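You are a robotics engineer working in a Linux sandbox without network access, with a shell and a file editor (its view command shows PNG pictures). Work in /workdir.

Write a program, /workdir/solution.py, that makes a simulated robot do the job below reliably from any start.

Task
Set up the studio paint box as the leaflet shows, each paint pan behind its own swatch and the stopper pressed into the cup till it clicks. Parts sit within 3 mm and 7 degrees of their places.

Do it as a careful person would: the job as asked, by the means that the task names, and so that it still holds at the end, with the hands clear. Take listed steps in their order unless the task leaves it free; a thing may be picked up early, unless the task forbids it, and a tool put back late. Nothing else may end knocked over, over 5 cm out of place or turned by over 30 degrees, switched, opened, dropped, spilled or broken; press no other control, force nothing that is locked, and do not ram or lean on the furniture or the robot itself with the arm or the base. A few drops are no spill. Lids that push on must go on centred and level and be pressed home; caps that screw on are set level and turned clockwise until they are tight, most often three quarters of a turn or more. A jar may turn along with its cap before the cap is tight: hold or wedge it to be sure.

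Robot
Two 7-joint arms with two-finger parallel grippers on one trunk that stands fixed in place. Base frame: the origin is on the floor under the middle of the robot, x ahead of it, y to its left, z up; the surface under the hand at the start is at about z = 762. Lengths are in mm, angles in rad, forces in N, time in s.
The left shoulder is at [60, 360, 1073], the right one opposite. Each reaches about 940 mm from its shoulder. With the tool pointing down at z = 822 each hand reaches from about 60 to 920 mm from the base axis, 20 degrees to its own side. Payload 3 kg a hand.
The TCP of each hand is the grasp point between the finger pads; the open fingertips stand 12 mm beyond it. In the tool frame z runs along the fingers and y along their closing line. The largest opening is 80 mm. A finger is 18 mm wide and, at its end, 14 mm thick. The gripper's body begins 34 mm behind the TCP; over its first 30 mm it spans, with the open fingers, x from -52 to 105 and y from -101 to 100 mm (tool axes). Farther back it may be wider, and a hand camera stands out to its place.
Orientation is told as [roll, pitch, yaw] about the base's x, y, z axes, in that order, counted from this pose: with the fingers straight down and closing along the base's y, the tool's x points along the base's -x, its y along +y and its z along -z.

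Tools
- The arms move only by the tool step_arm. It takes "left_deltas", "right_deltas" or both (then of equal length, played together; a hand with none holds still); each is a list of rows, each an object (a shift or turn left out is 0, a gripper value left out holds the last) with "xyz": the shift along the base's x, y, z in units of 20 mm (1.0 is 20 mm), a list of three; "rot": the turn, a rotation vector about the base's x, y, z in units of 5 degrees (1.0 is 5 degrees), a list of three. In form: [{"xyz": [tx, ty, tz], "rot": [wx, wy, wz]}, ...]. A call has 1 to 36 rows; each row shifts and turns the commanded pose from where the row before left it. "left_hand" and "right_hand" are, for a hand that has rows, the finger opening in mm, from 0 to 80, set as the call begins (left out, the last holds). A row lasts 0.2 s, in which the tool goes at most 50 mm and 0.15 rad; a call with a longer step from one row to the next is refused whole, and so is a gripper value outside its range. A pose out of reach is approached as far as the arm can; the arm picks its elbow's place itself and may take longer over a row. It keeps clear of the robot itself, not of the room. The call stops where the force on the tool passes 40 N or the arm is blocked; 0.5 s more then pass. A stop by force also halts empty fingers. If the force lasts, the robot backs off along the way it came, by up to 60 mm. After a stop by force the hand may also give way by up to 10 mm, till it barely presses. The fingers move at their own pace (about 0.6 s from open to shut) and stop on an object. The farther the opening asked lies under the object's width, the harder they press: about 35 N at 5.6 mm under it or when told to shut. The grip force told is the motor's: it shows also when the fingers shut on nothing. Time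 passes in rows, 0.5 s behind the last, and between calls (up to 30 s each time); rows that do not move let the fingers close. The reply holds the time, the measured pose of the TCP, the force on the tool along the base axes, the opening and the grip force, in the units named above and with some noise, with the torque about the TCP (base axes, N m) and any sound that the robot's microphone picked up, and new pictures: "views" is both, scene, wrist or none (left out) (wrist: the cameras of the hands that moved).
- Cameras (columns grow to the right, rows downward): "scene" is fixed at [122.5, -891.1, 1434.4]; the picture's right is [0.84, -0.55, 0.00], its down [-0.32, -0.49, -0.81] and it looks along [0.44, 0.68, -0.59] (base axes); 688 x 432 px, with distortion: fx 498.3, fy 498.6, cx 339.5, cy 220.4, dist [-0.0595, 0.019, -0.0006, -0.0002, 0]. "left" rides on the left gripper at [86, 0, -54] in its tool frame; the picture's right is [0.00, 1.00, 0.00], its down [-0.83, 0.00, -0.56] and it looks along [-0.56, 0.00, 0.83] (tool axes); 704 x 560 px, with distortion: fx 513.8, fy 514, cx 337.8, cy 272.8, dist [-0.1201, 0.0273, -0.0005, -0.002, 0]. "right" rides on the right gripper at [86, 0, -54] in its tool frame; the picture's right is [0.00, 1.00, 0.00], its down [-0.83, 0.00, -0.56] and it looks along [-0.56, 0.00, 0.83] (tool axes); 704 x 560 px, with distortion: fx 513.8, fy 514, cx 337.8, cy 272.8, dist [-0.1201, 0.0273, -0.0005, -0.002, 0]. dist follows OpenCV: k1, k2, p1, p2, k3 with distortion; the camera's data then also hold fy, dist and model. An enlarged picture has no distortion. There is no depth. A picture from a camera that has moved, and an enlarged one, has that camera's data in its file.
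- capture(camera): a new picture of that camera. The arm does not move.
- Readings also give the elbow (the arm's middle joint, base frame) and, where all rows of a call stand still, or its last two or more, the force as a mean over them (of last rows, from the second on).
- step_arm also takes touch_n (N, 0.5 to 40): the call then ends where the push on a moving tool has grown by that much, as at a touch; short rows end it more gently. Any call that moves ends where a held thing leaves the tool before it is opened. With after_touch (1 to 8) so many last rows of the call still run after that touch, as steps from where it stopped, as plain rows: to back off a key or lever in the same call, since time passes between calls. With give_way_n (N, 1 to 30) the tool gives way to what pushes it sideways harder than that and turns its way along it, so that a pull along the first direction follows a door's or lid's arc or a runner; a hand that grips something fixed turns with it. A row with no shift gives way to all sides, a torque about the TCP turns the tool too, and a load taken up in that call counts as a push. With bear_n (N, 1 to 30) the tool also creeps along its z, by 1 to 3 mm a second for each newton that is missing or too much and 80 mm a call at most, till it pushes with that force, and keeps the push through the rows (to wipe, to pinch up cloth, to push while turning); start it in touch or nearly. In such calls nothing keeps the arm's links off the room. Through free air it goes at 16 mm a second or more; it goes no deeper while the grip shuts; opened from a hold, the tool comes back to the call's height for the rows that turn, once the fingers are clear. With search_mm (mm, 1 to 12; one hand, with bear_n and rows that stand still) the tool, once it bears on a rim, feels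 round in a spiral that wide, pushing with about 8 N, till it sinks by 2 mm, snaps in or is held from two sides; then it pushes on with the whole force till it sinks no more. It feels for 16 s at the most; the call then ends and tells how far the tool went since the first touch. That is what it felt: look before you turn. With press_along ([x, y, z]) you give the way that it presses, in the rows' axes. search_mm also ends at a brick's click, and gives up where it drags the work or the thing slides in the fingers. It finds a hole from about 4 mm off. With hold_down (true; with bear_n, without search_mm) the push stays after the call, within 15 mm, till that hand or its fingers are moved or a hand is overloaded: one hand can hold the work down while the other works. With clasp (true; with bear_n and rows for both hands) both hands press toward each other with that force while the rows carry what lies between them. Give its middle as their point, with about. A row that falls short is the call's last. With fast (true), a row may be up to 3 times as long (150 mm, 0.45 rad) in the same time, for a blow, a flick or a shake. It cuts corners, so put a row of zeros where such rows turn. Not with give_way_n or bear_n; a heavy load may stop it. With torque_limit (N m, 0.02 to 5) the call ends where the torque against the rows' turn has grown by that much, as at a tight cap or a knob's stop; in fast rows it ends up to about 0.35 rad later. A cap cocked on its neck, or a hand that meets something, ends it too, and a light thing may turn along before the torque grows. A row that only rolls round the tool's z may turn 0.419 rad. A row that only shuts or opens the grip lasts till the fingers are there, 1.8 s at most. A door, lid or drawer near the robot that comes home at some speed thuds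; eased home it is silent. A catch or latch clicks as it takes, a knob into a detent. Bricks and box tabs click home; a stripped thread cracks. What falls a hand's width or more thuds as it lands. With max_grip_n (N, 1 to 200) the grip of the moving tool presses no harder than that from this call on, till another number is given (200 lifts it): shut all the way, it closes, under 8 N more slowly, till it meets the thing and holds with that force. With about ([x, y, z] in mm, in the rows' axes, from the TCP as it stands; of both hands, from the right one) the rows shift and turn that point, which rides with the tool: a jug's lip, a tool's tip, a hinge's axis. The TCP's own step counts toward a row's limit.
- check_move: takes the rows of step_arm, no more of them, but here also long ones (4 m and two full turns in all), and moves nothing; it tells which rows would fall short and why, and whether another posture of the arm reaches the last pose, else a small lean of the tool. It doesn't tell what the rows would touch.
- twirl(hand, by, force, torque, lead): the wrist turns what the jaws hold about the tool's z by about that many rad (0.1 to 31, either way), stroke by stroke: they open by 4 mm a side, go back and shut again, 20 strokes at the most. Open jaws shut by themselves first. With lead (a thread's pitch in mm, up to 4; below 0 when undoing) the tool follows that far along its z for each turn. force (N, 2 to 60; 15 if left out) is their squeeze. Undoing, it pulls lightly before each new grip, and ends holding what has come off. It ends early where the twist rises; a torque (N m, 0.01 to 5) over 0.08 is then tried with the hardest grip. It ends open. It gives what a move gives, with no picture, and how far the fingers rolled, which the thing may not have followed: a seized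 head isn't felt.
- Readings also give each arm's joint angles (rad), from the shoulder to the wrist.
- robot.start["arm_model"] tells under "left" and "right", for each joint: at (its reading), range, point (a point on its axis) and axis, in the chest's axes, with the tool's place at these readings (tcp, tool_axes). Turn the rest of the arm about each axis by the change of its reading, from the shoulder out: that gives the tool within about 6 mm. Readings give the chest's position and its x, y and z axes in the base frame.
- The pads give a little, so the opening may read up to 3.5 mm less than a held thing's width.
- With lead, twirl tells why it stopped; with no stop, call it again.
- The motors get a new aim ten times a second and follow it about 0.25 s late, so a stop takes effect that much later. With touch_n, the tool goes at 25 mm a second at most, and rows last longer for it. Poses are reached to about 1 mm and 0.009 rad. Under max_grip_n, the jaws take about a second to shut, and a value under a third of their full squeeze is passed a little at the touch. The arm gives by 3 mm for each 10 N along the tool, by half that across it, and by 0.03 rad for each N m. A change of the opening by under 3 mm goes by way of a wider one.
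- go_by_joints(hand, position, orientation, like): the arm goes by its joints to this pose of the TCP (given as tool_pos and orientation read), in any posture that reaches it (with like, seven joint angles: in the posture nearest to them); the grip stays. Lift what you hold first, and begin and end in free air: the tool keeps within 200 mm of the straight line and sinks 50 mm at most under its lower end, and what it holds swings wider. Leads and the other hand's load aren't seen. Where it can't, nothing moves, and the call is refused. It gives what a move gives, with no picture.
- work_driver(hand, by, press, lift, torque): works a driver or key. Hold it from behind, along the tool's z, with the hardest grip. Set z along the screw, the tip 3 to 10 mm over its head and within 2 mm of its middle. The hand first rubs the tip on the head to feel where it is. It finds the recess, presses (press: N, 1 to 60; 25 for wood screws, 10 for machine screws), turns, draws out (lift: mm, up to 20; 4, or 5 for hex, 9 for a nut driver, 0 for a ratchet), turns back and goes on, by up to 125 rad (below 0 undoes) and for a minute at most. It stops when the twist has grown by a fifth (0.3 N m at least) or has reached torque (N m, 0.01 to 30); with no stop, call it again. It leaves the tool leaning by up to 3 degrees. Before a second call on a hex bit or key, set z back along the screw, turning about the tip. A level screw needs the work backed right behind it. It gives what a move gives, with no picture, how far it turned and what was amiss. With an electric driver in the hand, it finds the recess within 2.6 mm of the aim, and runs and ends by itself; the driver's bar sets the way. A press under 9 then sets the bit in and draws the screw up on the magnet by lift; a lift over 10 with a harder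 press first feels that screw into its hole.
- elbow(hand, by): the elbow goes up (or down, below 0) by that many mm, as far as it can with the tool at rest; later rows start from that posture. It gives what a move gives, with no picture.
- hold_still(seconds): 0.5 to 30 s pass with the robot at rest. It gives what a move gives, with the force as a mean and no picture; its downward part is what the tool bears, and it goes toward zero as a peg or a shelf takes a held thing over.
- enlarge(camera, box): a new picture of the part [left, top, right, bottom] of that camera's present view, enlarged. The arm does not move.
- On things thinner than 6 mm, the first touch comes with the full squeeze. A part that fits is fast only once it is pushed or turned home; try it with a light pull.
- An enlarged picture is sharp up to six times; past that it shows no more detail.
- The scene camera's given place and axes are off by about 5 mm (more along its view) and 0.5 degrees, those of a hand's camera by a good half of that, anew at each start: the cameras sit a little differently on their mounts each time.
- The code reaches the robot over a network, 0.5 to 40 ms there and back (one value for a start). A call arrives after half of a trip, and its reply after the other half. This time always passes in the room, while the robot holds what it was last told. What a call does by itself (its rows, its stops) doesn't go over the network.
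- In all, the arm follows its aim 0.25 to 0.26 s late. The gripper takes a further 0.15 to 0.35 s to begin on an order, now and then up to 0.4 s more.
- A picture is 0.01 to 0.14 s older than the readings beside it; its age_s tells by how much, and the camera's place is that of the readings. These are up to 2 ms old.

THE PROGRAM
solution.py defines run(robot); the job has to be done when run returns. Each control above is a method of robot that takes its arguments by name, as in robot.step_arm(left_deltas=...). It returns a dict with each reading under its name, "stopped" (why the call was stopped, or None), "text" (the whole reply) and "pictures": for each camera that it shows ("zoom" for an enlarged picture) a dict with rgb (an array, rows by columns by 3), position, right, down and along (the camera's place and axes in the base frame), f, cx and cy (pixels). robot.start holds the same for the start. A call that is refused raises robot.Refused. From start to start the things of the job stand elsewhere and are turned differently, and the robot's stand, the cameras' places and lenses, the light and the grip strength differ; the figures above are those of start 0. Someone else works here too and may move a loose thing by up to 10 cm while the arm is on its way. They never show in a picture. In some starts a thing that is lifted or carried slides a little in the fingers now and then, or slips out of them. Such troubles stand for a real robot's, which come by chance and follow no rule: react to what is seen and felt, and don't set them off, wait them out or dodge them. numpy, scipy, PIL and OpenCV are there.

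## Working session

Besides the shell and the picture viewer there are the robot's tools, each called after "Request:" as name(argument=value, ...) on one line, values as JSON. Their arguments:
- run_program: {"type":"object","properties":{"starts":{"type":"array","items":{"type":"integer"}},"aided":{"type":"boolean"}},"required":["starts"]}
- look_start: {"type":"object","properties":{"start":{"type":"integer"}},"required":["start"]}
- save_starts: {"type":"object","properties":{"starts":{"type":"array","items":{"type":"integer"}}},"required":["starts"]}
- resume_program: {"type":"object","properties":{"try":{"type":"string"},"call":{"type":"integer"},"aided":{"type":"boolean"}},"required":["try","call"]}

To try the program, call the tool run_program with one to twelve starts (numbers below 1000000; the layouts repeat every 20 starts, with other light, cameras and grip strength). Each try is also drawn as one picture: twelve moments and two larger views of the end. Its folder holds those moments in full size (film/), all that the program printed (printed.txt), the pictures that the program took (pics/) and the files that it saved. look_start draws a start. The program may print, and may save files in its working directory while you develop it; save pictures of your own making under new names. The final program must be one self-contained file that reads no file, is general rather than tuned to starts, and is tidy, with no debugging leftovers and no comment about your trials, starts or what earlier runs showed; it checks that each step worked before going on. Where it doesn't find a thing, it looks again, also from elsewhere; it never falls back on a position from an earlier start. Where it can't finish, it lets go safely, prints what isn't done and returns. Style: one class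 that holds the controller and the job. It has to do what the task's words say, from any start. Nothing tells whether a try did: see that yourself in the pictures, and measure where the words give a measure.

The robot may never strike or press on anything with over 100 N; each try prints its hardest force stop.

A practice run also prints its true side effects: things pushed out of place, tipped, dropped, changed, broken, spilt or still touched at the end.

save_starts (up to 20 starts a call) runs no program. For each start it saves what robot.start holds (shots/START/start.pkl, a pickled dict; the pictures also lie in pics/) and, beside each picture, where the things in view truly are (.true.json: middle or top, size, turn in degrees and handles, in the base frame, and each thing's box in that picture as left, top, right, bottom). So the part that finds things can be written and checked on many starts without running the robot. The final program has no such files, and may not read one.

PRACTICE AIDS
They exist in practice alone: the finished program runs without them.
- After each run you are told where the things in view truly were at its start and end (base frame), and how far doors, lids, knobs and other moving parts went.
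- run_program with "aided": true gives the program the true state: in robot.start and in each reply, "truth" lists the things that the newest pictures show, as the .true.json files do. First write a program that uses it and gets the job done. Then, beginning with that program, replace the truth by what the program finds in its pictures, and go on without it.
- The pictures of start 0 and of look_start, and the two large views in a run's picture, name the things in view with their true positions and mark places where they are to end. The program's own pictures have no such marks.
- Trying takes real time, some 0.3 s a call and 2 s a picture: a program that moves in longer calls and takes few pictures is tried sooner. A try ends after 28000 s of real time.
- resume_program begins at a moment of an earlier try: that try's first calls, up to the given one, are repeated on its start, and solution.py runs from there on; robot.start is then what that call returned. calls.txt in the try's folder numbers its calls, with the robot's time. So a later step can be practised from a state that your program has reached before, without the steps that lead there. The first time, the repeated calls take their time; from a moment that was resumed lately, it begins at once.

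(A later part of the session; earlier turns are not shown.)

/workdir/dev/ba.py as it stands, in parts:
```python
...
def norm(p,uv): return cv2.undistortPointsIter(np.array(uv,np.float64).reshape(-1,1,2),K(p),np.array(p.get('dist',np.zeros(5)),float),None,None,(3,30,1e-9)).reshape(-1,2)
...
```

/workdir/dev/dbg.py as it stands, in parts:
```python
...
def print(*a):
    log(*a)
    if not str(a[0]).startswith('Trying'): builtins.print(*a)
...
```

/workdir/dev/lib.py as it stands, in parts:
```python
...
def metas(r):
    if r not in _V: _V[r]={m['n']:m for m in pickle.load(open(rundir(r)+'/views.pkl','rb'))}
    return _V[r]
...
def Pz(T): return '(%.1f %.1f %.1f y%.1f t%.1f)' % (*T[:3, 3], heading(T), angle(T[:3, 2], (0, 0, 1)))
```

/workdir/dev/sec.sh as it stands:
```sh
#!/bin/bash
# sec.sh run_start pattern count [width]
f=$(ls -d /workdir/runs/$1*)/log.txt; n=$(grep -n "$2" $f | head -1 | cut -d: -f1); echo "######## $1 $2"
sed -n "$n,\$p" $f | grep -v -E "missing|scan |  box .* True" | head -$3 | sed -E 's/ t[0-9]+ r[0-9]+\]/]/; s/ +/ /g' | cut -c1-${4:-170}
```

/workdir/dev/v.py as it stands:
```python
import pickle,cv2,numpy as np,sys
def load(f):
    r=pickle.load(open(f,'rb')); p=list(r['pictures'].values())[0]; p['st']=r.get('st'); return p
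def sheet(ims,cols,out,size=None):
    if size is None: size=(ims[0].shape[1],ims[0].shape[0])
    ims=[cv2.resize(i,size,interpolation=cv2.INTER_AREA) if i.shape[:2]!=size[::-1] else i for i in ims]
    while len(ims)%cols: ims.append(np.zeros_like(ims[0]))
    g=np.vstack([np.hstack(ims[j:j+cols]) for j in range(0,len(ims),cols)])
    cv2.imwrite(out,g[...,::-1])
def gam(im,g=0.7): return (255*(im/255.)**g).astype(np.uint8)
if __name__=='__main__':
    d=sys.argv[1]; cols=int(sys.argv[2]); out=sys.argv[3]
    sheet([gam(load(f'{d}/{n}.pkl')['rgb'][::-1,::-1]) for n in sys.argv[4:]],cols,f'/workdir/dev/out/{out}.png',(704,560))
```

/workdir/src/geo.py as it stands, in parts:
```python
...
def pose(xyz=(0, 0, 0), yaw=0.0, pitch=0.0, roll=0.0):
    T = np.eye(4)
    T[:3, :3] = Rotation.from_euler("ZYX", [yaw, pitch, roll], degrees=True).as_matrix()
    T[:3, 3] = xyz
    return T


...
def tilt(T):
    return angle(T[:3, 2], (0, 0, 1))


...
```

Request:
run_program(starts=[180,181,183,186,188,197,194,192], aided=true)

```text
start 180: the program ran to its end; ended at 755 s after 471 calls; force stops 0; side effects: none; picture: runs/017_start180/film.png
truly, at the start (base frame, mm): studio paint box middle [520.0, -186.0, 781.0], turned -87.0 degrees; yellow paint pan middle [509.0, -446.0, 778.0], turned -87.0 degrees; orange paint pan middle [509.0, 66.0, 778.0], turned -92.0 degrees; red paint pan middle [575.0, 12.0, 778.0], turned -90.0 degrees; pink paint pan middle [509.0, 174.0, 778.0], turned -95.0 degrees; purple paint pan middle [509.0, -554.0, 778.0], turned -95.0 degrees; blue paint pan middle [575.0, 120.0, 778.0], turned -93.0 degrees; teal paint pan middle [510.0, 3.0, 778.0], turned 36.0 degrees; green paint pan middle [509.0, -500.0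, 778.0], turned -91.0 degrees; beige paint pan middle [575.0, 66.0, 778.0], turned -86.0 degrees; brown paint pan middle [509.0, -392.0, 778.0], turned -94.0 degrees; black paint pan middle [491.0, 126.0, 778.0], turned 102.0 degrees; white paint pan middle [575.0, 174.0, 778.0], turned -89.0 degrees; mixing dish middle [682.0, -549.0, 776.0], turned -125.0 degrees; water cup middle [602.0, -483.0, 789.0], turned -90.0 degrees; studio paintbrush middle [635.0, 90.0, 782.0], turned -180.0 degrees
truly, at the end (base frame, mm): studio paint box middle [520.0, -186.0, 781.0], turned -87.0 degrees; yellow paint pan middle [532.0, -69.0, 786.0], turned -87.0 degrees; orange paint pan middle [533.0, -99.0, 786.0], turned -87.0 degrees; red paint pan middle [535.0, -131.0, 786.0], turned -87.0 degrees; pink paint pan middle [536.0, -161.0, 786.0], turned -87.0 degrees; purple paint pan middle [538.0, -192.0, 786.0], turned -87.0 degrees; blue paint pan middle [540.0, -224.0, 786.0], turned -87.0 degrees; teal paint pan middle [469.0, -72.0, 785.0], turned 93.0 degrees; green paint pan middle [470.0, -103.0, 785.0], turned -87.0 degrees; beige paint pan middle [472.0, -134.0, 785.0], turned -87.0 degrees; brown paint pan middle [472.0, -165.0, 785.0], turned -87.0 degrees; black paint pan middle [475.0, -196.0, 785.0], turned 93.0 degrees; white paint pan middle [476.0, -228.0, 785.0], turned -87.0 degrees; mixing dish middle [475.0, -287.0, 785.0], turned -87.0 degrees; water cup middle [543.0, -283.0, 797.0], turned -72.0 degrees; studio paintbrush middle [580.0, -29.0, 789.0], turned -140.0 degrees
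drop 0 FAILED the brush cannot be put in its place
Not done: brush

start 181: the program ran to its end; ended at 605 s after 406 calls; force stops 0; side effects: none; picture: runs/017_start181/film.png
truly, at the start (base frame, mm): studio paint box middle [619.0, -246.0, 781.0], turned -90.0 degrees; yellow paint pan middle [540.0, -501.0, 778.0], turned 133.0 degrees; orange paint pan middle [559.0, 16.0, 778.0], turned -92.0 degrees; red paint pan middle [625.0, -38.0, 778.0], turned -90.0 degrees; pink paint pan middle [559.0, 124.0, 778.0], turned -95.0 degrees; purple paint pan middle [548.0, -598.0, 778.0], turned 9.0 degrees; blue paint pan middle [625.0, 70.0, 778.0], turned -93.0 degrees; teal paint pan middle [559.0, -38.0, 778.0], turned -85.0 degrees; green paint pan middle [559.0, -550.0, 778.0], turned -91.0 degrees; beige paint pan middle [625.0, 16.0, 778.0], turned -86.0 degrees; brown paint pan middle [559.0, -442.0, 778.0], turned -94.0 degrees; black paint pan middle [559.0, 70.0, 778.0], turned -88.0 degrees; white paint pan middle [622.0, 141.0, 778.0], turned -77.0 degrees; mixing dish middle [662.0, -447.0, 779.0], turned 57.0 degrees; water cup middle [652.0, -533.0, 789.0], turned -90.0 degrees; studio paintbrush middle [685.0, 40.0, 782.0], turned 180.0 degrees
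truly, at the end (base frame, mm): studio paint box middle [619.0, -246.0, 781.0], turned -90.0 degrees; yellow paint pan middle [636.0, -130.0, 787.0], turned 91.0 degrees; orange paint pan middle [637.0, -161.0, 787.0], turned -90.0 degrees; red paint pan middle [637.0, -192.0, 787.0], turned -90.0 degrees; pink paint pan middle [636.0, -223.0, 787.0], turned -90.0 degrees; purple paint pan middle [638.0, -254.0, 787.0], turned -90.0 degrees; blue paint pan middle [637.0, -285.0, 787.0], turned -90.0 degrees; teal paint pan middle [572.0, -130.0, 787.0], turned -90.0 degrees; green paint pan middle [572.0, -161.0, 787.0], turned -90.0 degrees; beige paint pan middle [572.0, -193.0, 787.0], turned -90.0 degrees; brown paint pan middle [573.0, -223.0, 787.0], turned -90.0 degrees; black paint pan middle [573.0, -255.0, 787.0], turned -90.0 degrees; white paint pan middle [574.0, -286.0, 787.0], turned -90.0 degrees; mixing dish middle [570.0, -344.0, 787.0], turned 90.0 degrees; water cup middle [638.0, -344.0, 797.0], turned -74.0 degrees; studio paintbrush middle [689.0, -206.0, 799.0], turned -180.0 degrees
drop 0 recovered
drop 1 FAILED the brush is not where it was
Not done: brush

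start 183: the program ran to its end; ended at 824 s after 531 calls; force stops 0; side effects: none; picture: runs/017_start183/film.png
truly, at the start (base frame, mm): studio paint box middle [635.0, -189.0, 781.0], turned -90.0 degrees; yellow paint pan middle [609.0, -446.0, 778.0], turned -87.0 degrees; orange paint pan middle [609.0, 66.0, 778.0], turned -92.0 degrees; red paint pan middle [675.0, 12.0, 778.0], turned -90.0 degrees; pink paint pan middle [609.0, 174.0, 778.0], turned -95.0 degrees; purple paint pan middle [627.0, -548.0, 778.0], turned -127.0 degrees; blue paint pan middle [675.0, 120.0, 778.0], turned -93.0 degrees; teal paint pan middle [609.0, 12.0, 778.0], turned -85.0 degrees; green paint pan middle [609.0, -500.0, 778.0], turned -91.0 degrees; beige paint pan middle [675.0, 66.0, 778.0], turned -86.0 degrees; brown paint pan middle [609.0, -392.0, 778.0], turned -94.0 degrees; black paint pan middle [609.0, 120.0, 778.0], turned -88.0 degrees; white paint pan middle [675.0, 174.0, 778.0], turned -89.0 degrees; mixing dish middle [843.0, -559.0, 771.0], turned -94.0 degrees; water cup middle [702.0, -483.0, 789.0], turned -90.0 degrees; studio paintbrush middle [735.0, 90.0, 782.0], turned -180.0 degrees
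truly, at the end (base frame, mm): studio paint box middle [635.0, -188.0, 781.0], turned -90.0 degrees; yellow paint pan middle [653.0, -72.0, 786.0], turned -90.0 degrees; orange paint pan middle [653.0, -103.0, 786.0], turned -90.0 degrees; red paint pan middle [653.0, -134.0, 786.0], turned -90.0 degrees; pink paint pan middle [654.0, -165.0, 786.0], turned -90.0 degrees; purple paint pan middle [654.0, -197.0, 786.0], turned -90.0 degrees; blue paint pan middle [653.0, -227.0, 786.0], turned -89.0 degrees; teal paint pan middle [589.0, -72.0, 785.0], turned -90.0 degrees; green paint pan middle [589.0, -103.0, 785.0], turned -90.0 degrees; beige paint pan middle [589.0, -134.0, 785.0], turned -90.0 degrees; brown paint pan middle [589.0, -166.0, 785.0], turned -90.0 degrees; black paint pan middle [589.0, -196.0, 785.0], turned -89.0 degrees; white paint pan middle [590.0, -228.0, 785.0], turned -90.0 degrees; mixing dish middle [585.0, -286.0, 785.0], turned -90.0 degrees; water cup middle [653.0, -287.0, 797.0], turned -75.0 degrees; studio paintbrush middle [705.0, -148.0, 799.0], turned 0.0 degrees
drop 0 recovered
drop 1 FAILED the brush is not between the fingers
Not done: brush

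start 186: the program ran to its end; ended at 867 s after 452 calls; force stops 0; side effects: none; picture: runs/017_start186/film.png
truly, at the start (base frame, mm): studio paint box middle [567.0, -190.0, 781.0], turned -90.0 degrees; yellow paint pan middle [509.0, -446.0, 778.0], turned -87.0 degrees; orange paint pan middle [509.0, 66.0, 778.0], turned -92.0 degrees; red paint pan middle [575.0, -4.0, 778.0], turned -118.0 degrees; pink paint pan middle [509.0, 174.0, 778.0], turned -95.0 degrees; purple paint pan middle [509.0, -554.0, 778.0], turned -95.0 degrees; blue paint pan middle [575.0, 120.0, 778.0], turned -93.0 degrees; teal paint pan middle [509.0, 12.0, 778.0], turned -85.0 degrees; green paint pan middle [516.0, -496.0, 778.0], turned -41.0 degrees; beige paint pan middle [575.0, 66.0, 778.0], turned -86.0 degrees; brown paint pan middle [509.0, -392.0, 778.0], turned -94.0 degrees; black paint pan middle [509.0, 120.0, 778.0], turned -88.0 degrees; white paint pan middle [575.0, 174.0, 778.0], turned -89.0 degrees; mixing dish middle [594.0, -383.0, 779.0], turned 54.0 degrees; water cup middle [622.0, -477.0, 789.0], turned -12.0 degrees; studio paintbrush middle [635.0, 90.0, 782.0], turned 180.0 degrees
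truly, at the end (base frame, mm): studio paint box middle [567.0, -190.0, 781.0], turned -90.0 degrees; yellow paint pan middle [585.0, -74.0, 787.0], turned -90.0 degrees; orange paint pan middle [586.0, -105.0, 787.0], turned -90.0 degrees; red paint pan middle [586.0, -136.0, 787.0], turned -90.0 degrees; pink paint pan middle [586.0, -167.0, 787.0], turned -90.0 degrees; purple paint pan middle [585.0, -198.0, 787.0], turned -90.0 degrees; blue paint pan middle [585.0, -230.0, 787.0], turned -90.0 degrees; teal paint pan middle [522.0, -74.0, 787.0], turned -90.0 degrees; green paint pan middle [521.0, -105.0, 787.0], turned 89.0 degrees; beige paint pan middle [521.0, -136.0, 787.0], turned -90.0 degrees; brown paint pan middle [521.0, -167.0, 787.0], turned -90.0 degrees; black paint pan middle [521.0, -198.0, 787.0], turned -90.0 degrees; white paint pan middle [521.0, -228.0, 787.0], turned -90.0 degrees; mixing dish middle [517.0, -288.0, 787.0], turned 90.0 degrees; water cup middle [585.0, -289.0, 797.0], turned 18.0 degrees; studio paintbrush middle [622.0, -150.0, 791.0], turned -2.0 degrees
drop 0 FAILED the brush cannot be put in its place
Not done: brush

start 188: the program ran to its end; ended at 606 s after 440 calls; force stops 0; side effects: none; picture: runs/017_start188/film.png
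truly, at the start (base frame, mm): studio paint box middle [663.0, -235.0, 781.0], turned -92.0 degrees; yellow paint pan middle [611.0, -481.0, 778.0], turned -86.0 degrees; orange paint pan middle [609.0, 16.0, 778.0], turned -92.0 degrees; red paint pan middle [675.0, -38.0, 778.0], turned -90.0 degrees; pink paint pan middle [609.0, 124.0, 778.0], turned -95.0 degrees; purple paint pan middle [612.0, -589.0, 778.0], turned -94.0 degrees; blue paint pan middle [691.0, 71.0, 778.0], turned -45.0 degrees; teal paint pan middle [609.0, -38.0, 778.0], turned -85.0 degrees; green paint pan middle [602.0, -541.0, 778.0], turned -63.0 degrees; beige paint pan middle [675.0, 16.0, 778.0], turned -86.0 degrees; brown paint pan middle [611.0, -427.0, 778.0], turned -93.0 degrees; black paint pan middle [609.0, 70.0, 778.0], turned -88.0 degrees; white paint pan middle [675.0, 124.0, 778.0], turned -89.0 degrees; mixing dish middle [704.0, -439.0, 779.0], turned -89.0 degrees; water cup middle [704.0, -517.0, 789.0], turned -89.0 degrees; studio paintbrush middle [735.0, 40.0, 782.0], turned 180.0 degrees
truly, at the end (base frame, mm): studio paint box middle [664.0, -235.0, 781.0], turned -92.0 degrees; yellow paint pan middle [687.0, -119.0, 787.0], turned -92.0 degrees; orange paint pan middle [686.0, -150.0, 787.0], turned -92.0 degrees; red paint pan middle [684.0, -181.0, 787.0], turned -93.0 degrees; pink paint pan middle [683.0, -212.0, 787.0], turned -92.0 degrees; purple paint pan middle [683.0, -243.0, 787.0], turned -92.0 degrees; blue paint pan middle [681.0, -274.0, 787.0], turned -92.0 degrees; teal paint pan middle [623.0, -117.0, 787.0], turned -92.0 degrees; green paint pan middle [622.0, -148.0, 787.0], turned 88.0 degrees; beige paint pan middle [621.0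, -179.0, 787.0], turned -92.0 degrees; brown paint pan middle [620.0, -210.0, 787.0], turned -92.0 degrees; black paint pan middle [619.0, -241.0, 787.0], turned -92.0 degrees; white paint pan middle [617.0, -272.0, 787.0], turned -93.0 degrees; mixing dish middle [612.0, -331.0, 787.0], turned -92.0 degrees; water cup middle [679.0, -333.0, 797.0], turned -76.0 degrees; studio paintbrush middle [736.0, -198.0, 798.0], turned 178.0 degrees
drop 0 recovered
drop 1 FAILED the brush is not where it was
Not done: brush

start 197: the program ran to its end; ended at 705 s after 488 calls; force stops 0; side effects: none; picture: runs/017_start197/film.png
truly, at the start (base frame, mm): studio paint box middle [627.0, -197.0, 781.0], turned -91.0 degrees; yellow paint pan middle [609.0, -446.0, 778.0], turned -87.0 degrees; orange paint pan middle [609.0, 84.0, 778.0], turned -92.0 degrees; red paint pan middle [674.0, 30.0, 778.0], turned -90.0 degrees; pink paint pan middle [609.0, 192.0, 778.0], turned -95.0 degrees; purple paint pan middle [626.0, -564.0, 778.0], turned -129.0 degrees; blue paint pan middle [675.0, 138.0, 778.0], turned -93.0 degrees; teal paint pan middle [608.0, 30.0, 778.0], turned -85.0 degrees; green paint pan middle [609.0, -500.0, 778.0], turned -91.0 degrees; beige paint pan middle [675.0, 84.0, 778.0], turned -86.0 degrees; brown paint pan middle [609.0, -392.0, 778.0], turned -94.0 degrees; black paint pan middle [609.0, 138.0, 778.0], turned -88.0 degrees; white paint pan middle [675.0, 192.0, 778.0], turned -89.0 degrees; mixing dish middle [719.0, -431.0, 779.0], turned -3.0 degrees; water cup middle [720.0, -495.0, 789.0], turned 1.0 degrees; studio paintbrush middle [735.0, 108.0, 782.0], turned 180.0 degrees
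truly, at the end (base frame, mm): studio paint box middle [628.0, -196.0, 781.0], turned -90.0 degrees; yellow paint pan middle [646.0, -80.0, 786.0], turned -90.0 degrees; orange paint pan middle [647.0, -112.0, 786.0], turned -90.0 degrees; red paint pan middle [646.0, -142.0, 786.0], turned -90.0 degrees; pink paint pan middle [646.0, -173.0, 786.0], turned -90.0 degrees; purple paint pan middle [646.0, -205.0, 786.0], turned -90.0 degrees; blue paint pan middle [646.0, -235.0, 786.0], turned -90.0 degrees; teal paint pan middle [583.0, -80.0, 785.0], turned -90.0 degrees; green paint pan middle [582.0, -111.0, 785.0], turned -90.0 degrees; beige paint pan middle [582.0, -142.0, 785.0], turned -90.0 degrees; brown paint pan middle [582.0, -173.0, 785.0], turned -90.0 degrees; black paint pan middle [582.0, -204.0, 785.0], turned -90.0 degrees; white paint pan middle [582.0, -235.0, 785.0], turned -90.0 degrees; mixing dish middle [577.0, -294.0, 785.0], turned 90.0 degrees; water cup middle [646.0, -295.0, 797.0], turned 16.0 degrees; studio paintbrush middle [699.0, -157.0, 799.0], turned -1.0 degrees
drop 0 recovered
drop 1 FAILED the brush is not where it was
Not done: brush

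start 194: the program ran to its end; ended at 764 s after 496 calls; force stops 0; side effects: none; picture: runs/017_start194/film.png
truly, at the start (base frame, mm): studio paint box middle [712.0, -202.0, 781.0], turned -92.0 degrees; yellow paint pan middle [659.0, -446.0, 778.0], turned -87.0 degrees; orange paint pan middle [659.0, 66.0, 778.0], turned -92.0 degrees; red paint pan middle [725.0, 12.0, 778.0], turned -90.0 degrees; pink paint pan middle [659.0, 174.0, 778.0], turned -95.0 degrees; purple paint pan middle [675.0, -554.0, 778.0], turned -1.0 degrees; blue paint pan middle [725.0, 120.0, 778.0], turned -93.0 degrees; teal paint pan middle [659.0, 12.0, 778.0], turned -85.0 degrees; green paint pan middle [659.0, -500.0, 778.0], turned -91.0 degrees; beige paint pan middle [725.0, 66.0, 778.0], turned -86.0 degrees; brown paint pan middle [659.0, -392.0, 778.0], turned -94.0 degrees; black paint pan middle [659.0, 120.0, 778.0], turned -88.0 degrees; white paint pan middle [725.0, 174.0, 778.0], turned -89.0 degrees; mixing dish middle [840.0, -556.0, 775.0], turned -22.0 degrees; water cup middle [752.0, -483.0, 789.0], turned -90.0 degrees; studio paintbrush middle [785.0, 90.0, 782.0], turned 180.0 degrees
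truly, at the end (base frame, mm): studio paint box middle [712.0, -202.0, 781.0], turned -92.0 degrees; yellow paint pan middle [736.0, -87.0, 787.0], turned -92.0 degrees; orange paint pan middle [733.0, -118.0, 787.0], turned -93.0 degrees; red paint pan middle [732.0, -149.0, 787.0], turned -92.0 degrees; pink paint pan middle [731.0, -180.0, 787.0], turned -92.0 degrees; purple paint pan middle [730.0, -210.0, 787.0], turned 88.0 degrees; blue paint pan middle [729.0, -242.0, 787.0], turned -92.0 degrees; teal paint pan middle [671.0, -84.0, 787.0], turned -92.0 degrees; green paint pan middle [669.0, -115.0, 787.0], turned -92.0 degrees; beige paint pan middle [669.0, -146.0, 787.0], turned -93.0 degrees; brown paint pan middle [668.0, -178.0, 787.0], turned -92.0 degrees; black paint pan middle [666.0, -208.0, 787.0], turned -92.0 degrees; white paint pan middle [665.0, -239.0, 787.0], turned -92.0 degrees; mixing dish middle [659.0, -298.0, 787.0], turned 88.0 degrees; water cup middle [727.0, -301.0, 797.0], turned -62.0 degrees; studio paintbrush middle [784.0, -164.0, 799.0], turned 178.0 degrees
drop 0 recovered
drop 1 FAILED the brush is not where it was
Not done: brush

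start 192: the program ran to its end; ended at 618 s after 434 calls; force stops 0; side effects: none; picture: runs/017_start192/film.png
truly, at the start (base frame, mm): studio paint box middle [589.0, -251.0, 781.0], turned -88.0 degrees; yellow paint pan middle [579.0, -498.0, 778.0], turned 93.0 degrees; orange paint pan middle [559.0, 16.0, 778.0], turned -92.0 degrees; red paint pan middle [625.0, -38.0, 778.0], turned -90.0 degrees; pink paint pan middle [559.0, 124.0, 778.0], turned -95.0 degrees; purple paint pan middle [559.0, -604.0, 778.0], turned -95.0 degrees; blue paint pan middle [625.0, 70.0, 778.0], turned -93.0 degrees; teal paint pan middle [559.0, -38.0, 778.0], turned -85.0 degrees; green paint pan middle [559.0, -550.0, 778.0], turned -91.0 degrees; beige paint pan middle [625.0, 16.0, 778.0], turned -86.0 degrees; brown paint pan middle [559.0, -442.0, 778.0], turned -94.0 degrees; black paint pan middle [559.0, 70.0, 778.0], turned -88.0 degrees; white paint pan middle [625.0, 124.0, 778.0], turned -89.0 degrees; mixing dish middle [668.0, -454.0, 779.0], turned 81.0 degrees; water cup middle [652.0, -533.0, 789.0], turned -90.0 degrees; studio paintbrush middle [685.0, 40.0, 782.0], turned -180.0 degrees
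truly, at the end (base frame, mm): studio paint box middle [589.0, -251.0, 781.0], turned -88.0 degrees; yellow paint pan middle [604.0, -135.0, 786.0], turned 92.0 degrees; orange paint pan middle [605.0, -165.0, 786.0], turned -88.0 degrees; red paint pan middle [606.0, -197.0, 786.0], turned -88.0 degrees; pink paint pan middle [607.0, -227.0, 786.0], turned -88.0 degrees; purple paint pan middle [607.0, -259.0, 786.0], turned -88.0 degrees; blue paint pan middle [608.0, -290.0, 786.0], turned -88.0 degrees; teal paint pan middle [540.0, -137.0, 785.0], turned -88.0 degrees; green paint pan middle [541.0, -167.0, 785.0], turned -88.0 degrees; beige paint pan middle [542.0, -199.0, 785.0], turned -88.0 degrees; brown paint pan middle [542.0, -229.0, 785.0], turned -88.0 degrees; black paint pan middle [544.0, -261.0, 785.0], turned -88.0 degrees; white paint pan middle [544.0, -292.0, 785.0], turned -88.0 degrees; mixing dish middle [542.0, -350.0, 785.0], turned 92.0 degrees; water cup middle [610.0, -349.0, 797.0], turned -74.0 degrees; studio paintbrush middle [658.0, -208.0, 799.0], turned -178.0 degrees
drop 0 recovered
drop 1 FAILED the brush is not where it was
Not done: brush
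```

```bash
cd /workdir; for s in 181 183 188 197 194 192; do echo "#### $s"; sed -n '/DROP 0/,$p' runs/017_start$s/log.txt | grep -E "DROP|STRAY|DRAG|Trying|shut|SEAT|FAIL" | sed -E 's/ t[0-9]+ r[0-9]+\]/]/; s/ +/ /g; s/ (right|left) \[[-0-9., ]*\]$//' | cut -c1-160; done
```

```text
#### 181
[370] DROP 0 (-111.1 20.2 31.9 y-0.2 t11.9) [ -5. -19.4 0. ]
[381] STRAYED (638.2 -150.7 797.3 y-89.7 t0.0) (637.5 -150.9 799.3 y-89.8 t0.2) top 0.93 ([637.0, -151.0, 800.0], 90) 24s
[386] shut 7.7 (637.2 -144.4 809.3 y90.0 t0.2) -1.0 0.5
[399] SEAT brush True [-0.2 0.5 1. ]
[405] STRAYED (689.9 -205.7 798.6 y-89.8 t11.8) False top 0.97 ([689.0, -206.0, 799.0], 90) 23s
drop 1 FAILED the brush is not where it was
#### 183
[402] DROP 0 (-39.3 20.1 32.2 y0.2 t0.1) [20. -0. 0.4]
[417] STRAYED (677.8 -150.7 789.1 y-90.1 t0.0) (677.5 -150.6 790.2 y-90.0 t0.1) top 0.87 ([677.0, -150.0, 790.0], 90) 20s
[417] DRAG plan (-38.3 41.8 4.5 y0.0 t1.1) ('right', '(-13.3 50.1 19.1 y-90.0 t1.1)', array([-80., -0., -0.])) 2.0s
[434] STRAYED (678.9 -126.6 790.2 y-90.3 t0.0) (678.8 -127.0 790.4 y-90.3 t0.1) top 0.84 ([678.0, -127.0, 790.0], 90) 19s
[434] DRAG plan (-61.9 43.0 4.5 y-0.2 t1.1) ('right', '(-36.9 49.2 19.2 y-90.3 t1.1)', array([-80., 0., -0.])) 1.4s
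[449] STRAYED (680.3 -99.9 789.5 y-90.4 t0.0) (680.1 -100.0 790.2 y-90.5 t0.1) top 0.76 ([679.0, -100.0, 790.0], 90) 20s
[455] shut 7.7 (680.9 -45.4 800.1 y89.6 t0.4) 0.0 0.3
Trying again: the brush does not go into its seat
[500] STRAYED (495.6 -185.6 761.2 y-90.1 t0.4) (495.6 -188.8 764.2 y-90.2 t0.4) top 0.85 ([495.0, -189.0, 764.0], 90) 18s
[505] shut 8.3 (496.3 -174.7 772.5 y90.3 t0.1) 0.1 0.3
[517] SEAT brush True [-0.7 0.2 -0.1]
[523] STRAYED (705.9 -147.9 798.3 y-89.8 t1.0) (705.1 -151.2 813.4 y-89.9 t1.0) top 0.96 ([705.0, -148.0, 799.0], 90) 17s
[528] shut 0.0 (705.1 -136.2 816.6 y90.2 t0.1) -0.5 0.1
drop 1 FAILED the brush is not between the fingers
#### 188
[402] DROP 0 (-39.8 37.3 33.1 y-0.1 t8.0) [20. -0.5 0. ]
[413] STRAYED (735.5 -197.0 796.5 y-91.5 t0.0) (736.5 -198.4 806.1 y-91.2 t1.6) top 0.96 ([735.0, -197.0, 799.0], 90) 19s
[419] shut 8.1 (734.7 -185.4 809.0 y88.4 t11.6) -1.0 -0.1
[433] SEAT brush True [ 0.2 -0.2 0.4]
[439] STRAYED (735.3 -197.7 797.9 y-91.9 t11.9) False top 0.98 ([736.0, -198.0, 798.0], 90) 20s
drop 1 FAILED the brush is not where it was
#### 197
[454] DROP 0 (-182.8 56.9 29.0 y0.2 t0.4) [ -7.5 -18.5 0. ]
[465] STRAYED (676.7 -42.8 774.0 y-88.8 t0.0) (673.1 -41.9 788.4 y-91.1 t9.6) top 0.92 ([673.0, -42.0, 788.0], 80) 21s
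[470] shut 7.7 (673.2 -28.0 789.4 y88.7 t10.2) 0.2 0.2
[481] SEAT brush True [-0.5 0.3 -0. ]
[487] STRAYED (699.1 -156.8 799.0 y-90.0 t1.0) False top 0.93 ([699.0, -157.0, 799.0], 90) 24s
drop 1 FAILED the brush is not where it was
#### 194
[456] DROP 0 (-97.5 15.2 30.2 y0.7 t16.0) [ -5.2 -19.3 0. ]
[467] STRAYED (727.1 -124.9 798.7 y-91.7 t0.0) (726.7 -125.6 799.7 y-91.8 t0.1) top 0.93 ([726.0, -126.0, 799.0], 90) 21s
[474] shut 7.6 (727.6 -119.6 808.6 y88.1 t0.3) -0.2 0.7
[489] SEAT brush True [-1.2 0.8 1.1]
[495] STRAYED (784.5 -163.8 799.3 y-92.2 t12.2) False top 0.98 ([784.0, -164.0, 799.0], 90) 19s
drop 1 FAILED the brush is not where it was
#### 192
[386] DROP 0 (-143.7 43.5 31.5 y-0.4 t0.4) [ -7.2 -18.7 0. ]
[409] STRAYED (634.8 -118.8 790.1 y-96.5 t0.0) (634.1 -116.8 792.9 y-100.8 t12.8) top 0.88 ([635.0, -117.0, 792.0], 77) 17s
[415] shut 7.6 (635.4 -102.1 798.4 y79.3 t13.6) -0.1 -0.4
[427] SEAT brush True [-0.5 0.8 0.2]
[433] STRAYED (657.8 -208.4 799.2 y-88.1 t1.2) False top 0.96 ([658.0, -208.0, 799.0], 90) 23s
drop 1 FAILED the brush is not where it was
```

```bash
cd /workdir && bash dev/sec.sh 017_start180 "DROP 0" 18 160; bash dev/sec.sh 017_start186 "DROP 0" 16 160; cd dev; python - <<'E'
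from lib import *
for s in (181,188,194,186):
    print(s,[n for n,m in metas(f'17.{s}').items() if 'strayed' in m])
E
```

```text
######## 017_start180 DROP 0
[383] DROP 0 (-173.8 76.9 31.5 y-1.7 t0.8) [ -9. -17.9 0. ]
[384] == brush right [-0.18, 0.75, 0.78, 1.96, -0.77, 0.76, -0.53]
[388] see BRUSH brush (584.4 -29.0 772.9 y-81.2 t0.0) s1.00/1.00 v0.50 [ 0.7 -1.9 -2.5] [(0.14, 'brush')]
[394] STRAYED (584.4 -29.0 772.9 y-81.2 t0.0) False top 0.94 ([580.0, -29.0, 789.0], 80) 19s
Trying again: the brush is not where it was
[395] UNWIND right [-0.33, 0.61, 1.01, 1.91, -0.88, 0.99, -1.46] [-1.11, -0.6, 0.73, 2.71, 0.47, 0.95, -0.75] None (400.1 -501.7 999.5 y-0.3 t0.3)
[398] see BRUSH brush (583.9 -29.4 772.8 y-81.7 t0.0) s0.99/1.00 v0.50 [ 1.2 -1.6 -2.5] [(0.08, 'brush')]
[399] UNWIND right [-1.75, -0.67, 2.05, 1.56, 0.5, 1.61, -0.34] [-1.06, -0.58, 0.7, 2.72, 0.45, 0.94, -0.73] None (400.2 -497.9 999.2 y-0.2 t0.3)
[405] STRAYED (583.9 -29.4 772.8 y-81.7 t0.0) False top 0.93 ([580.0, -29.0, 789.0], 80) 24s
Trying again: the brush is not where it was
[406] UNWIND right [-1.79, -0.51, 2.3, 1.96, 0.26, 0.74, -2.16] [-1.15, -0.62, 0.77, 2.72, 0.51, 0.97, -0.79] None (398.4 -501.2 999.0 y-0.0 t0.2)
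[409] see BRUSH brush (583.7 -29.1 772.9 y-81.8 t0.0) s1.00/1.00 v0.50 [ 0.7 0. -2.4] [(0.07, 'brush')]
[410] UNWIND right [-1.73, -0.68, 2.02, 1.56, 0.52, 1.62, -0.35] [-1.12, -0.6, 0.74, 2.71, 0.48, 0.96, -0.77] None (400.6 -498.6 997.8 y0.3 t0.3)
[416] STRAYED (583.7 -29.1 772.9 y-81.8 t0.0) False top 0.90 ([580.0, -29.0, 789.0], 80) 21s
Trying again: the brush is not where it was
[417] UNWIND right [-1.75, -0.54, 2.25, 1.95, 0.32, 0.77, -2.2] [-1.2, -0.66, 0.82, 2.71, 0.57, 1.0, -0.84] None (397.8 -500.6 1001.3 y0.0 t0.4)
[420] see BRUSH brush (583.5 -29.2 772.7 y-81.8 t0.0) s1.00/1.00 v0.50 [ 1.5 -1.3 -2.6] [(0.07, 'brush')]
[421] UNWIND right [-1.71, -0.73, 1.97, 1.54, 0.56, 1.64, -0.37] [-1.18, -0.64, 0.81, 2.71, 0.54, 0.98, -0.81] None (398.6 -499.4 997.8 y0.1 t0.3)
######## 017_start186 DROP 0
[377] DROP 0 (-41.3 15.0 32.5 y-0.0 t12.0) [20. -0. -0.1]
[378] == brush right [0.12, 0.52, 0.23, 2.12, -0.52, 0.36, -0.78]
[382] see BRUSH brush (622.5 -149.1 788.7 y-91.9 t0.0) s0.97/0.98 v0.94 [ 1. 2.5 -4.1] [(0.12, 'brush')]
[388] STRAYED (622.5 -149.1 788.7 y-91.9 t0.0) (622.1 -149.4 790.5 y-92.0 t0.1) top 0.93 ([622.0, -150.0, 791.0], 90) 19s
[388] plan brush None 10.2s
[388] plan brush None 8.3s
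[388] DRAG plan (-40.8 55.0 4.7 y-2.0 t0.2) None 12.1s
Trying again: the brush cannot be gripped where it lies
[391] see BRUSH brush (622.5 -149.2 788.7 y-91.9 t0.0) s0.98/0.98 v0.94 [ 0.9 -0.9 -4. ] [(0.12, 'brush')]
[397] STRAYED (622.5 -149.2 788.7 y-91.9 t0.0) (622.2 -149.6 790.7 y-92.1 t0.1) top 0.91 ([622.0, -150.0, 791.0], 90) 20s
[397] plan brush None 4.9s
[397] plan brush None 6.1s
[397] DRAG plan (-40.7 55.0 4.9 y-2.1 t0.2) None 14.9s
Trying again: the brush cannot be gripped where it lies
[400] see BRUSH brush (622.6 -149.4 788.8 y-91.9 t0.0) s0.98/0.98 v0.94 [ 0.8 -0.5 -4. ] [(0.12, 'brush')]
[406] STRAYED (622.6 -149.4 788.8 y-91.9 t0.0) (622.0 -149.6 790.5 y-92.0 t0.1) top 0.92 ([622.0, -150.0, 791.0], 90) 21s
181 [381, 405]
188 [413, 439]
194 [467, 495]
186 [388, 397, 406, 415, 424, 433, 442, 451]
```

```bash
cd /workdir/dev && cat > t52.py <<'E'
from lib import *
for s in (180,181,183,186,188,197,194,192):
    r=f'17.{s}'; M=metas(r); N=list(M)
    for n in [n for n in N if 'strayed' in M[n]][:5 if s==183 else 2]:
        g,_,tr=M[n]['strayed']; L=[l for l in M[n]['log'] if l[0]=='BRUSH']
        if not tr: continue
        best=max(L,key=lambda l:l[3]-tilt(pose(yaw=0)@l[2]@pose(roll=-np.degrees(np.arctan2(l[2][2,1],l[2][2,2]))))/100)
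        err=[norm(l[2][:3,3]-tr['centre']) for l in L]
        bad=max([l[3] for l,e in zip(L,err) if e>3],default=0)
        print(s,n,Pz(best[2]),'%.2f'%best[3],best[2][:3,3]-tr['centre'],'good',sum(e<3 for e in err),'of',len(L),'best bad %.2f'%bad, 'good idx',[k for k,e in enumerate(err) if e<2.5])
E
python t52.py; sed -n '/\[455 /,/\[492 /p' ../runs/017_start183/log.txt | sed -E 's/ t[0-9]+ r[0-9]+\]/]/; s/ +/ /g' | cut -c1-170; grep -E "^\[449" ../runs/017_start183/log.txt | cut -c1-200
```

```text
180 394 (580.1 -28.8 788.7 y-84.1 t10.3) 0.94 [ 0.06  0.18 -0.34] good 9 of 24 best bad 0.72 good idx [0, 4, 12, 13, 14, 18, 20, 23]
180 405 (580.0 -28.7 788.7 y-84.1 t10.3) 0.93 [ 0.05  0.32 -0.29] good 9 of 24 best bad 0.70 good idx [0, 4, 12, 13, 14, 18, 20, 21, 23]
181 381 (637.5 -150.9 799.3 y-89.8 t0.2) 0.93 [ 0.48  0.1  -0.7 ] good 11 of 24 best bad 0.51 good idx [0, 1, 2, 4, 5, 6, 10, 11, 12, 13, 16]
181 405 (689.8 -206.0 798.4 y-89.8 t11.8) 0.97 [ 0.77  0.01 -0.64] good 16 of 24 best bad 0.54 good idx [0, 1, 2, 3, 4, 5, 6, 7, 8, 9, 10, 11, 12, 13, 14, 16]
183 417 (677.5 -150.6 790.2 y-90.0 t0.1) 0.87 [ 0.53 -0.64  0.25] good 13 of 24 best bad 0.57 good idx [0, 1, 2, 3, 4, 5, 8, 9, 11, 12, 13, 16]
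183 434 (678.8 -127.0 790.4 y-90.3 t0.1) 0.84 [ 0.75 -0.    0.36] good 12 of 24 best bad 0.82 good idx [0, 1, 2, 3, 4, 5, 10, 11, 12, 14]
183 449 (680.1 -100.0 790.2 y-90.5 t0.1) 0.76 [ 1.06 -0.01  0.2 ] good 11 of 24 best bad 0.54 good idx [0, 1, 2, 3, 4, 5, 6, 10, 11, 12, 14]
183 500 (495.6 -188.8 764.2 y-90.2 t0.4) 0.85 [0.64 0.16 0.16] good 10 of 24 best bad 0.59 good idx [0, 1, 2, 4, 6, 12, 13, 14]
183 523 (705.6 -148.1 798.8 y-89.9 t1.0) 0.96 [ 0.58 -0.15 -0.19] good 14 of 24 best bad 0.58 good idx [0, 1, 2, 3, 4, 5, 6, 8, 10, 12, 13, 14, 16]
186 388 (622.1 -149.4 790.5 y-92.0 t0.1) 0.93 [ 0.12  0.58 -0.46] good 16 of 24 best bad 0.44 good idx [0, 1, 2, 3, 4, 5, 8, 9, 10, 11, 12, 13, 14, 16]
186 397 (622.2 -149.6 790.7 y-92.1 t0.1) 0.91 [ 0.16  0.41 -0.25] good 15 of 24 best bad 0.47 good idx [0, 1, 2, 3, 4, 5, 8, 9, 10, 11, 12, 13, 14, 16]
188 413 (734.4 -197.2 798.7 y-91.6 t0.1) 0.96 [-0.61 -0.22 -0.33] good 13 of 24 best bad 0.56 good idx [0, 1, 2, 3, 4, 5, 6, 8, 10, 12, 16]
188 439 (735.3 -197.2 798.4 y-91.8 t11.9) 0.98 [-0.66  0.83  0.44] good 16 of 24 best bad 0.57 good idx [0, 1, 2, 3, 4, 5, 6, 7, 8, 9, 10, 11, 12, 13, 14, 16]
197 465 (673.1 -41.9 788.4 y-91.1 t9.6) 0.92 [0.06 0.14 0.36] good 14 of 24 best bad 0.66 good idx [0, 2, 4, 10, 12, 13, 14, 15, 17, 18, 20, 21, 22]
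197 487 (698.6 -157.2 799.7 y-90.1 t1.0) 0.93 [-0.38 -0.24  0.71] good 13 of 24 best bad 0.52 good idx [0, 1, 2, 3, 4, 5, 6, 8, 10, 12, 13, 14, 16]
194 467 (726.7 -125.6 799.7 y-91.8 t0.1) 0.93 [0.67 0.41 0.67] good 10 of 24 best bad 0.66 good idx [0, 1, 2, 4, 5, 6, 10, 11, 12, 13]
194 495 (784.8 -163.8 798.8 y-92.1 t12.2) 0.98 [ 0.76  0.17 -0.23] good 15 of 24 best bad 0.77 good idx [0, 1, 2, 3, 4, 5, 6, 7, 8, 9, 10, 12, 13, 14, 16]
192 409 (634.1 -116.8 792.9 y-100.8 t12.8) 0.88 [-0.87  0.24  0.86] good 5 of 24 best bad 0.49 good idx [2, 6, 14]
192 433 (657.4 -208.2 799.6 y-88.1 t1.2) 0.96 [-0.61 -0.23  0.62] good 13 of 24 best bad 0.64 good idx [0, 1, 2, 3, 4, 5, 6, 8, 10, 11, 12, 14, 16]
[455] shut 7.7 (680.9 -45.4 800.1 y89.6 t0.4) 0.0 0.3 right [0.22, 0.84, 0.29, 1.57, -0.3, 0.78, -0.92]
[458] box right True fit (635.5 -188.8 784.7 y-90.0 t1.0) s1.00 v0.28 n1 moved [-0.2 0. -0.2]
[461] in fingers fit (705.6 -150.1 813.7 y-90.2 t1.0) s1.00 v0.42 n1 moved [ 0.6 -1.1 1.1] slid [ 1.3 -0.5 -0.9] [-0.1 0.4 0.2] w 7.7
[465] lowered brush short 6.8 [ 0.1 -0.4] True [0.3, 0.7, -1.0]
[468] box right True fit (635.5 -188.6 784.8 y-90.0 t1.0) s1.00 v0.28 n1 moved [-0. 0.3 0. ]
[471] in fingers fit (705.5 -148.1 813.1 y-90.2 t1.1) s0.98 v0.42 n1 moved [0.4 0.3 0.1] slid [-0.3 -0. 0.1] [-0.1 0.1 -0. ] w 7.7
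[476] settle 5 [-0.1 -1. 0.3] [-0.3 0.4 -0.3]
[477] lowered brush short 6.7 [-0.4 0.5] True [-0.1, 0.9, 0.3]
[480] box right True fit (635.5 -188.7 784.6 y-90.1 t1.0) s1.00 v0.28 n1 moved [ 0. -0.1 -0.1]
[483] in fingers fit (705.4 -148.9 812.5 y-90.1 t1.2) s0.97 v0.43 n1 moved [ 0.1 0. -0.4] slid [-0.2 0. 0.1] [-0.1 0.1 -0. ] w 7.7
[485] lowered brush short 6.3 [ 0.3 -0.3] True [0.2, 0.6, 0.0]
Trying again: the brush does not go into its seat
[493] see BRUSH brush (495.6 -185.6 761.2 y-90.1 t0.4) s0.99/0.99 v0.58 [ 0.1 3.4 -3.4] [(0.46, 'brush')]
[500] STRAYED (495.6 -185.6 761.2 y-90.1 t0.4) (495.6 -188.8 764.2 y-90.2 t0.4) top 0.85 ([495.0, -189.0, 764.0], 90) 18s
[500] plan brush right w9 open 21/21 cost 5.0 pick (495.7 -174.8 772.2 y89.8 t0.0) put (705.2 -134.7 809.3 y89.9 t1.0) 0.1s
[505] shut 8.3 (496.3 -174.7 772.5 y90.3 t0.1) 0.1 0.3 right [0.53, 0.42, -0.1, 2.45, 0.17, 0.27, -1.3]
[508] box right True fit (635.9 -188.6 784.8 y-90.0 t1.0) s0.98 v0.34 n1 moved [0.4 0.1 0.1]
[511] in fingers fit (706.9 -148.2 813.8 y-90.3 t1.4) s0.99 v0.53 n1 moved [ 0.5 -0.2 0.9] slid [ 0.2 -0.6 -0.5] [0.1 0.7 0.1] w 8.3
[514] lowered brush short 0.6 [0.4 0.7] True [0.2, 0.5, 0.7]
[517] see BRUSH brush (705.9 -147.9 798.3 y-89.8 t1.0) s0.95/0.98 v0.70 [-0.2 0.1 -0.7] [(0.11, 'brush')]
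[517] SEAT brush True [-0.7 0.2 -0.1]
drop 0 recovered
[523] STRAYED (705.9 -147.9 798.3 y-89.8 t1.0) (705.1 -151.2 813.4 y-89.9 t1.0) top 0.96 ([705.0, -148.0, 799.0], 90) 17s
[523] plan brush right w9 open 21/21 cost 1.7 pick (705.0 -137.2 816.4 y90.1 t0.0) put (705.6 -134.6 804.4 y90.0 t1.0) 0.1s
[528] shut 0.0 (705.1 -136.2 816.6 y90.2 t0.1) -0.5 0.1 right [0.56, 0.76, -0.26, 1.65, 0.26, 0.76, -1.39]
drop 1 FAILED the brush is not between the fingers
Not done: brush
[531] end
[449 t694 r990]   STRAYED (680.3 -99.9 789.5 y-90.4 t0.0) (680.1 -100.0 790.2 y-90.5 t0.1) top 0.76 ([679.0, -100.0, 790.0], 90) 20s
[449 t694 r994]   plan brush right w9 open 21/21 cost 11.9 pick (680.5 -46.0 799.9 y89.5 t0.0) put (705.5 -95.0 811.6 y89.9 t1.1)  3.8s
```

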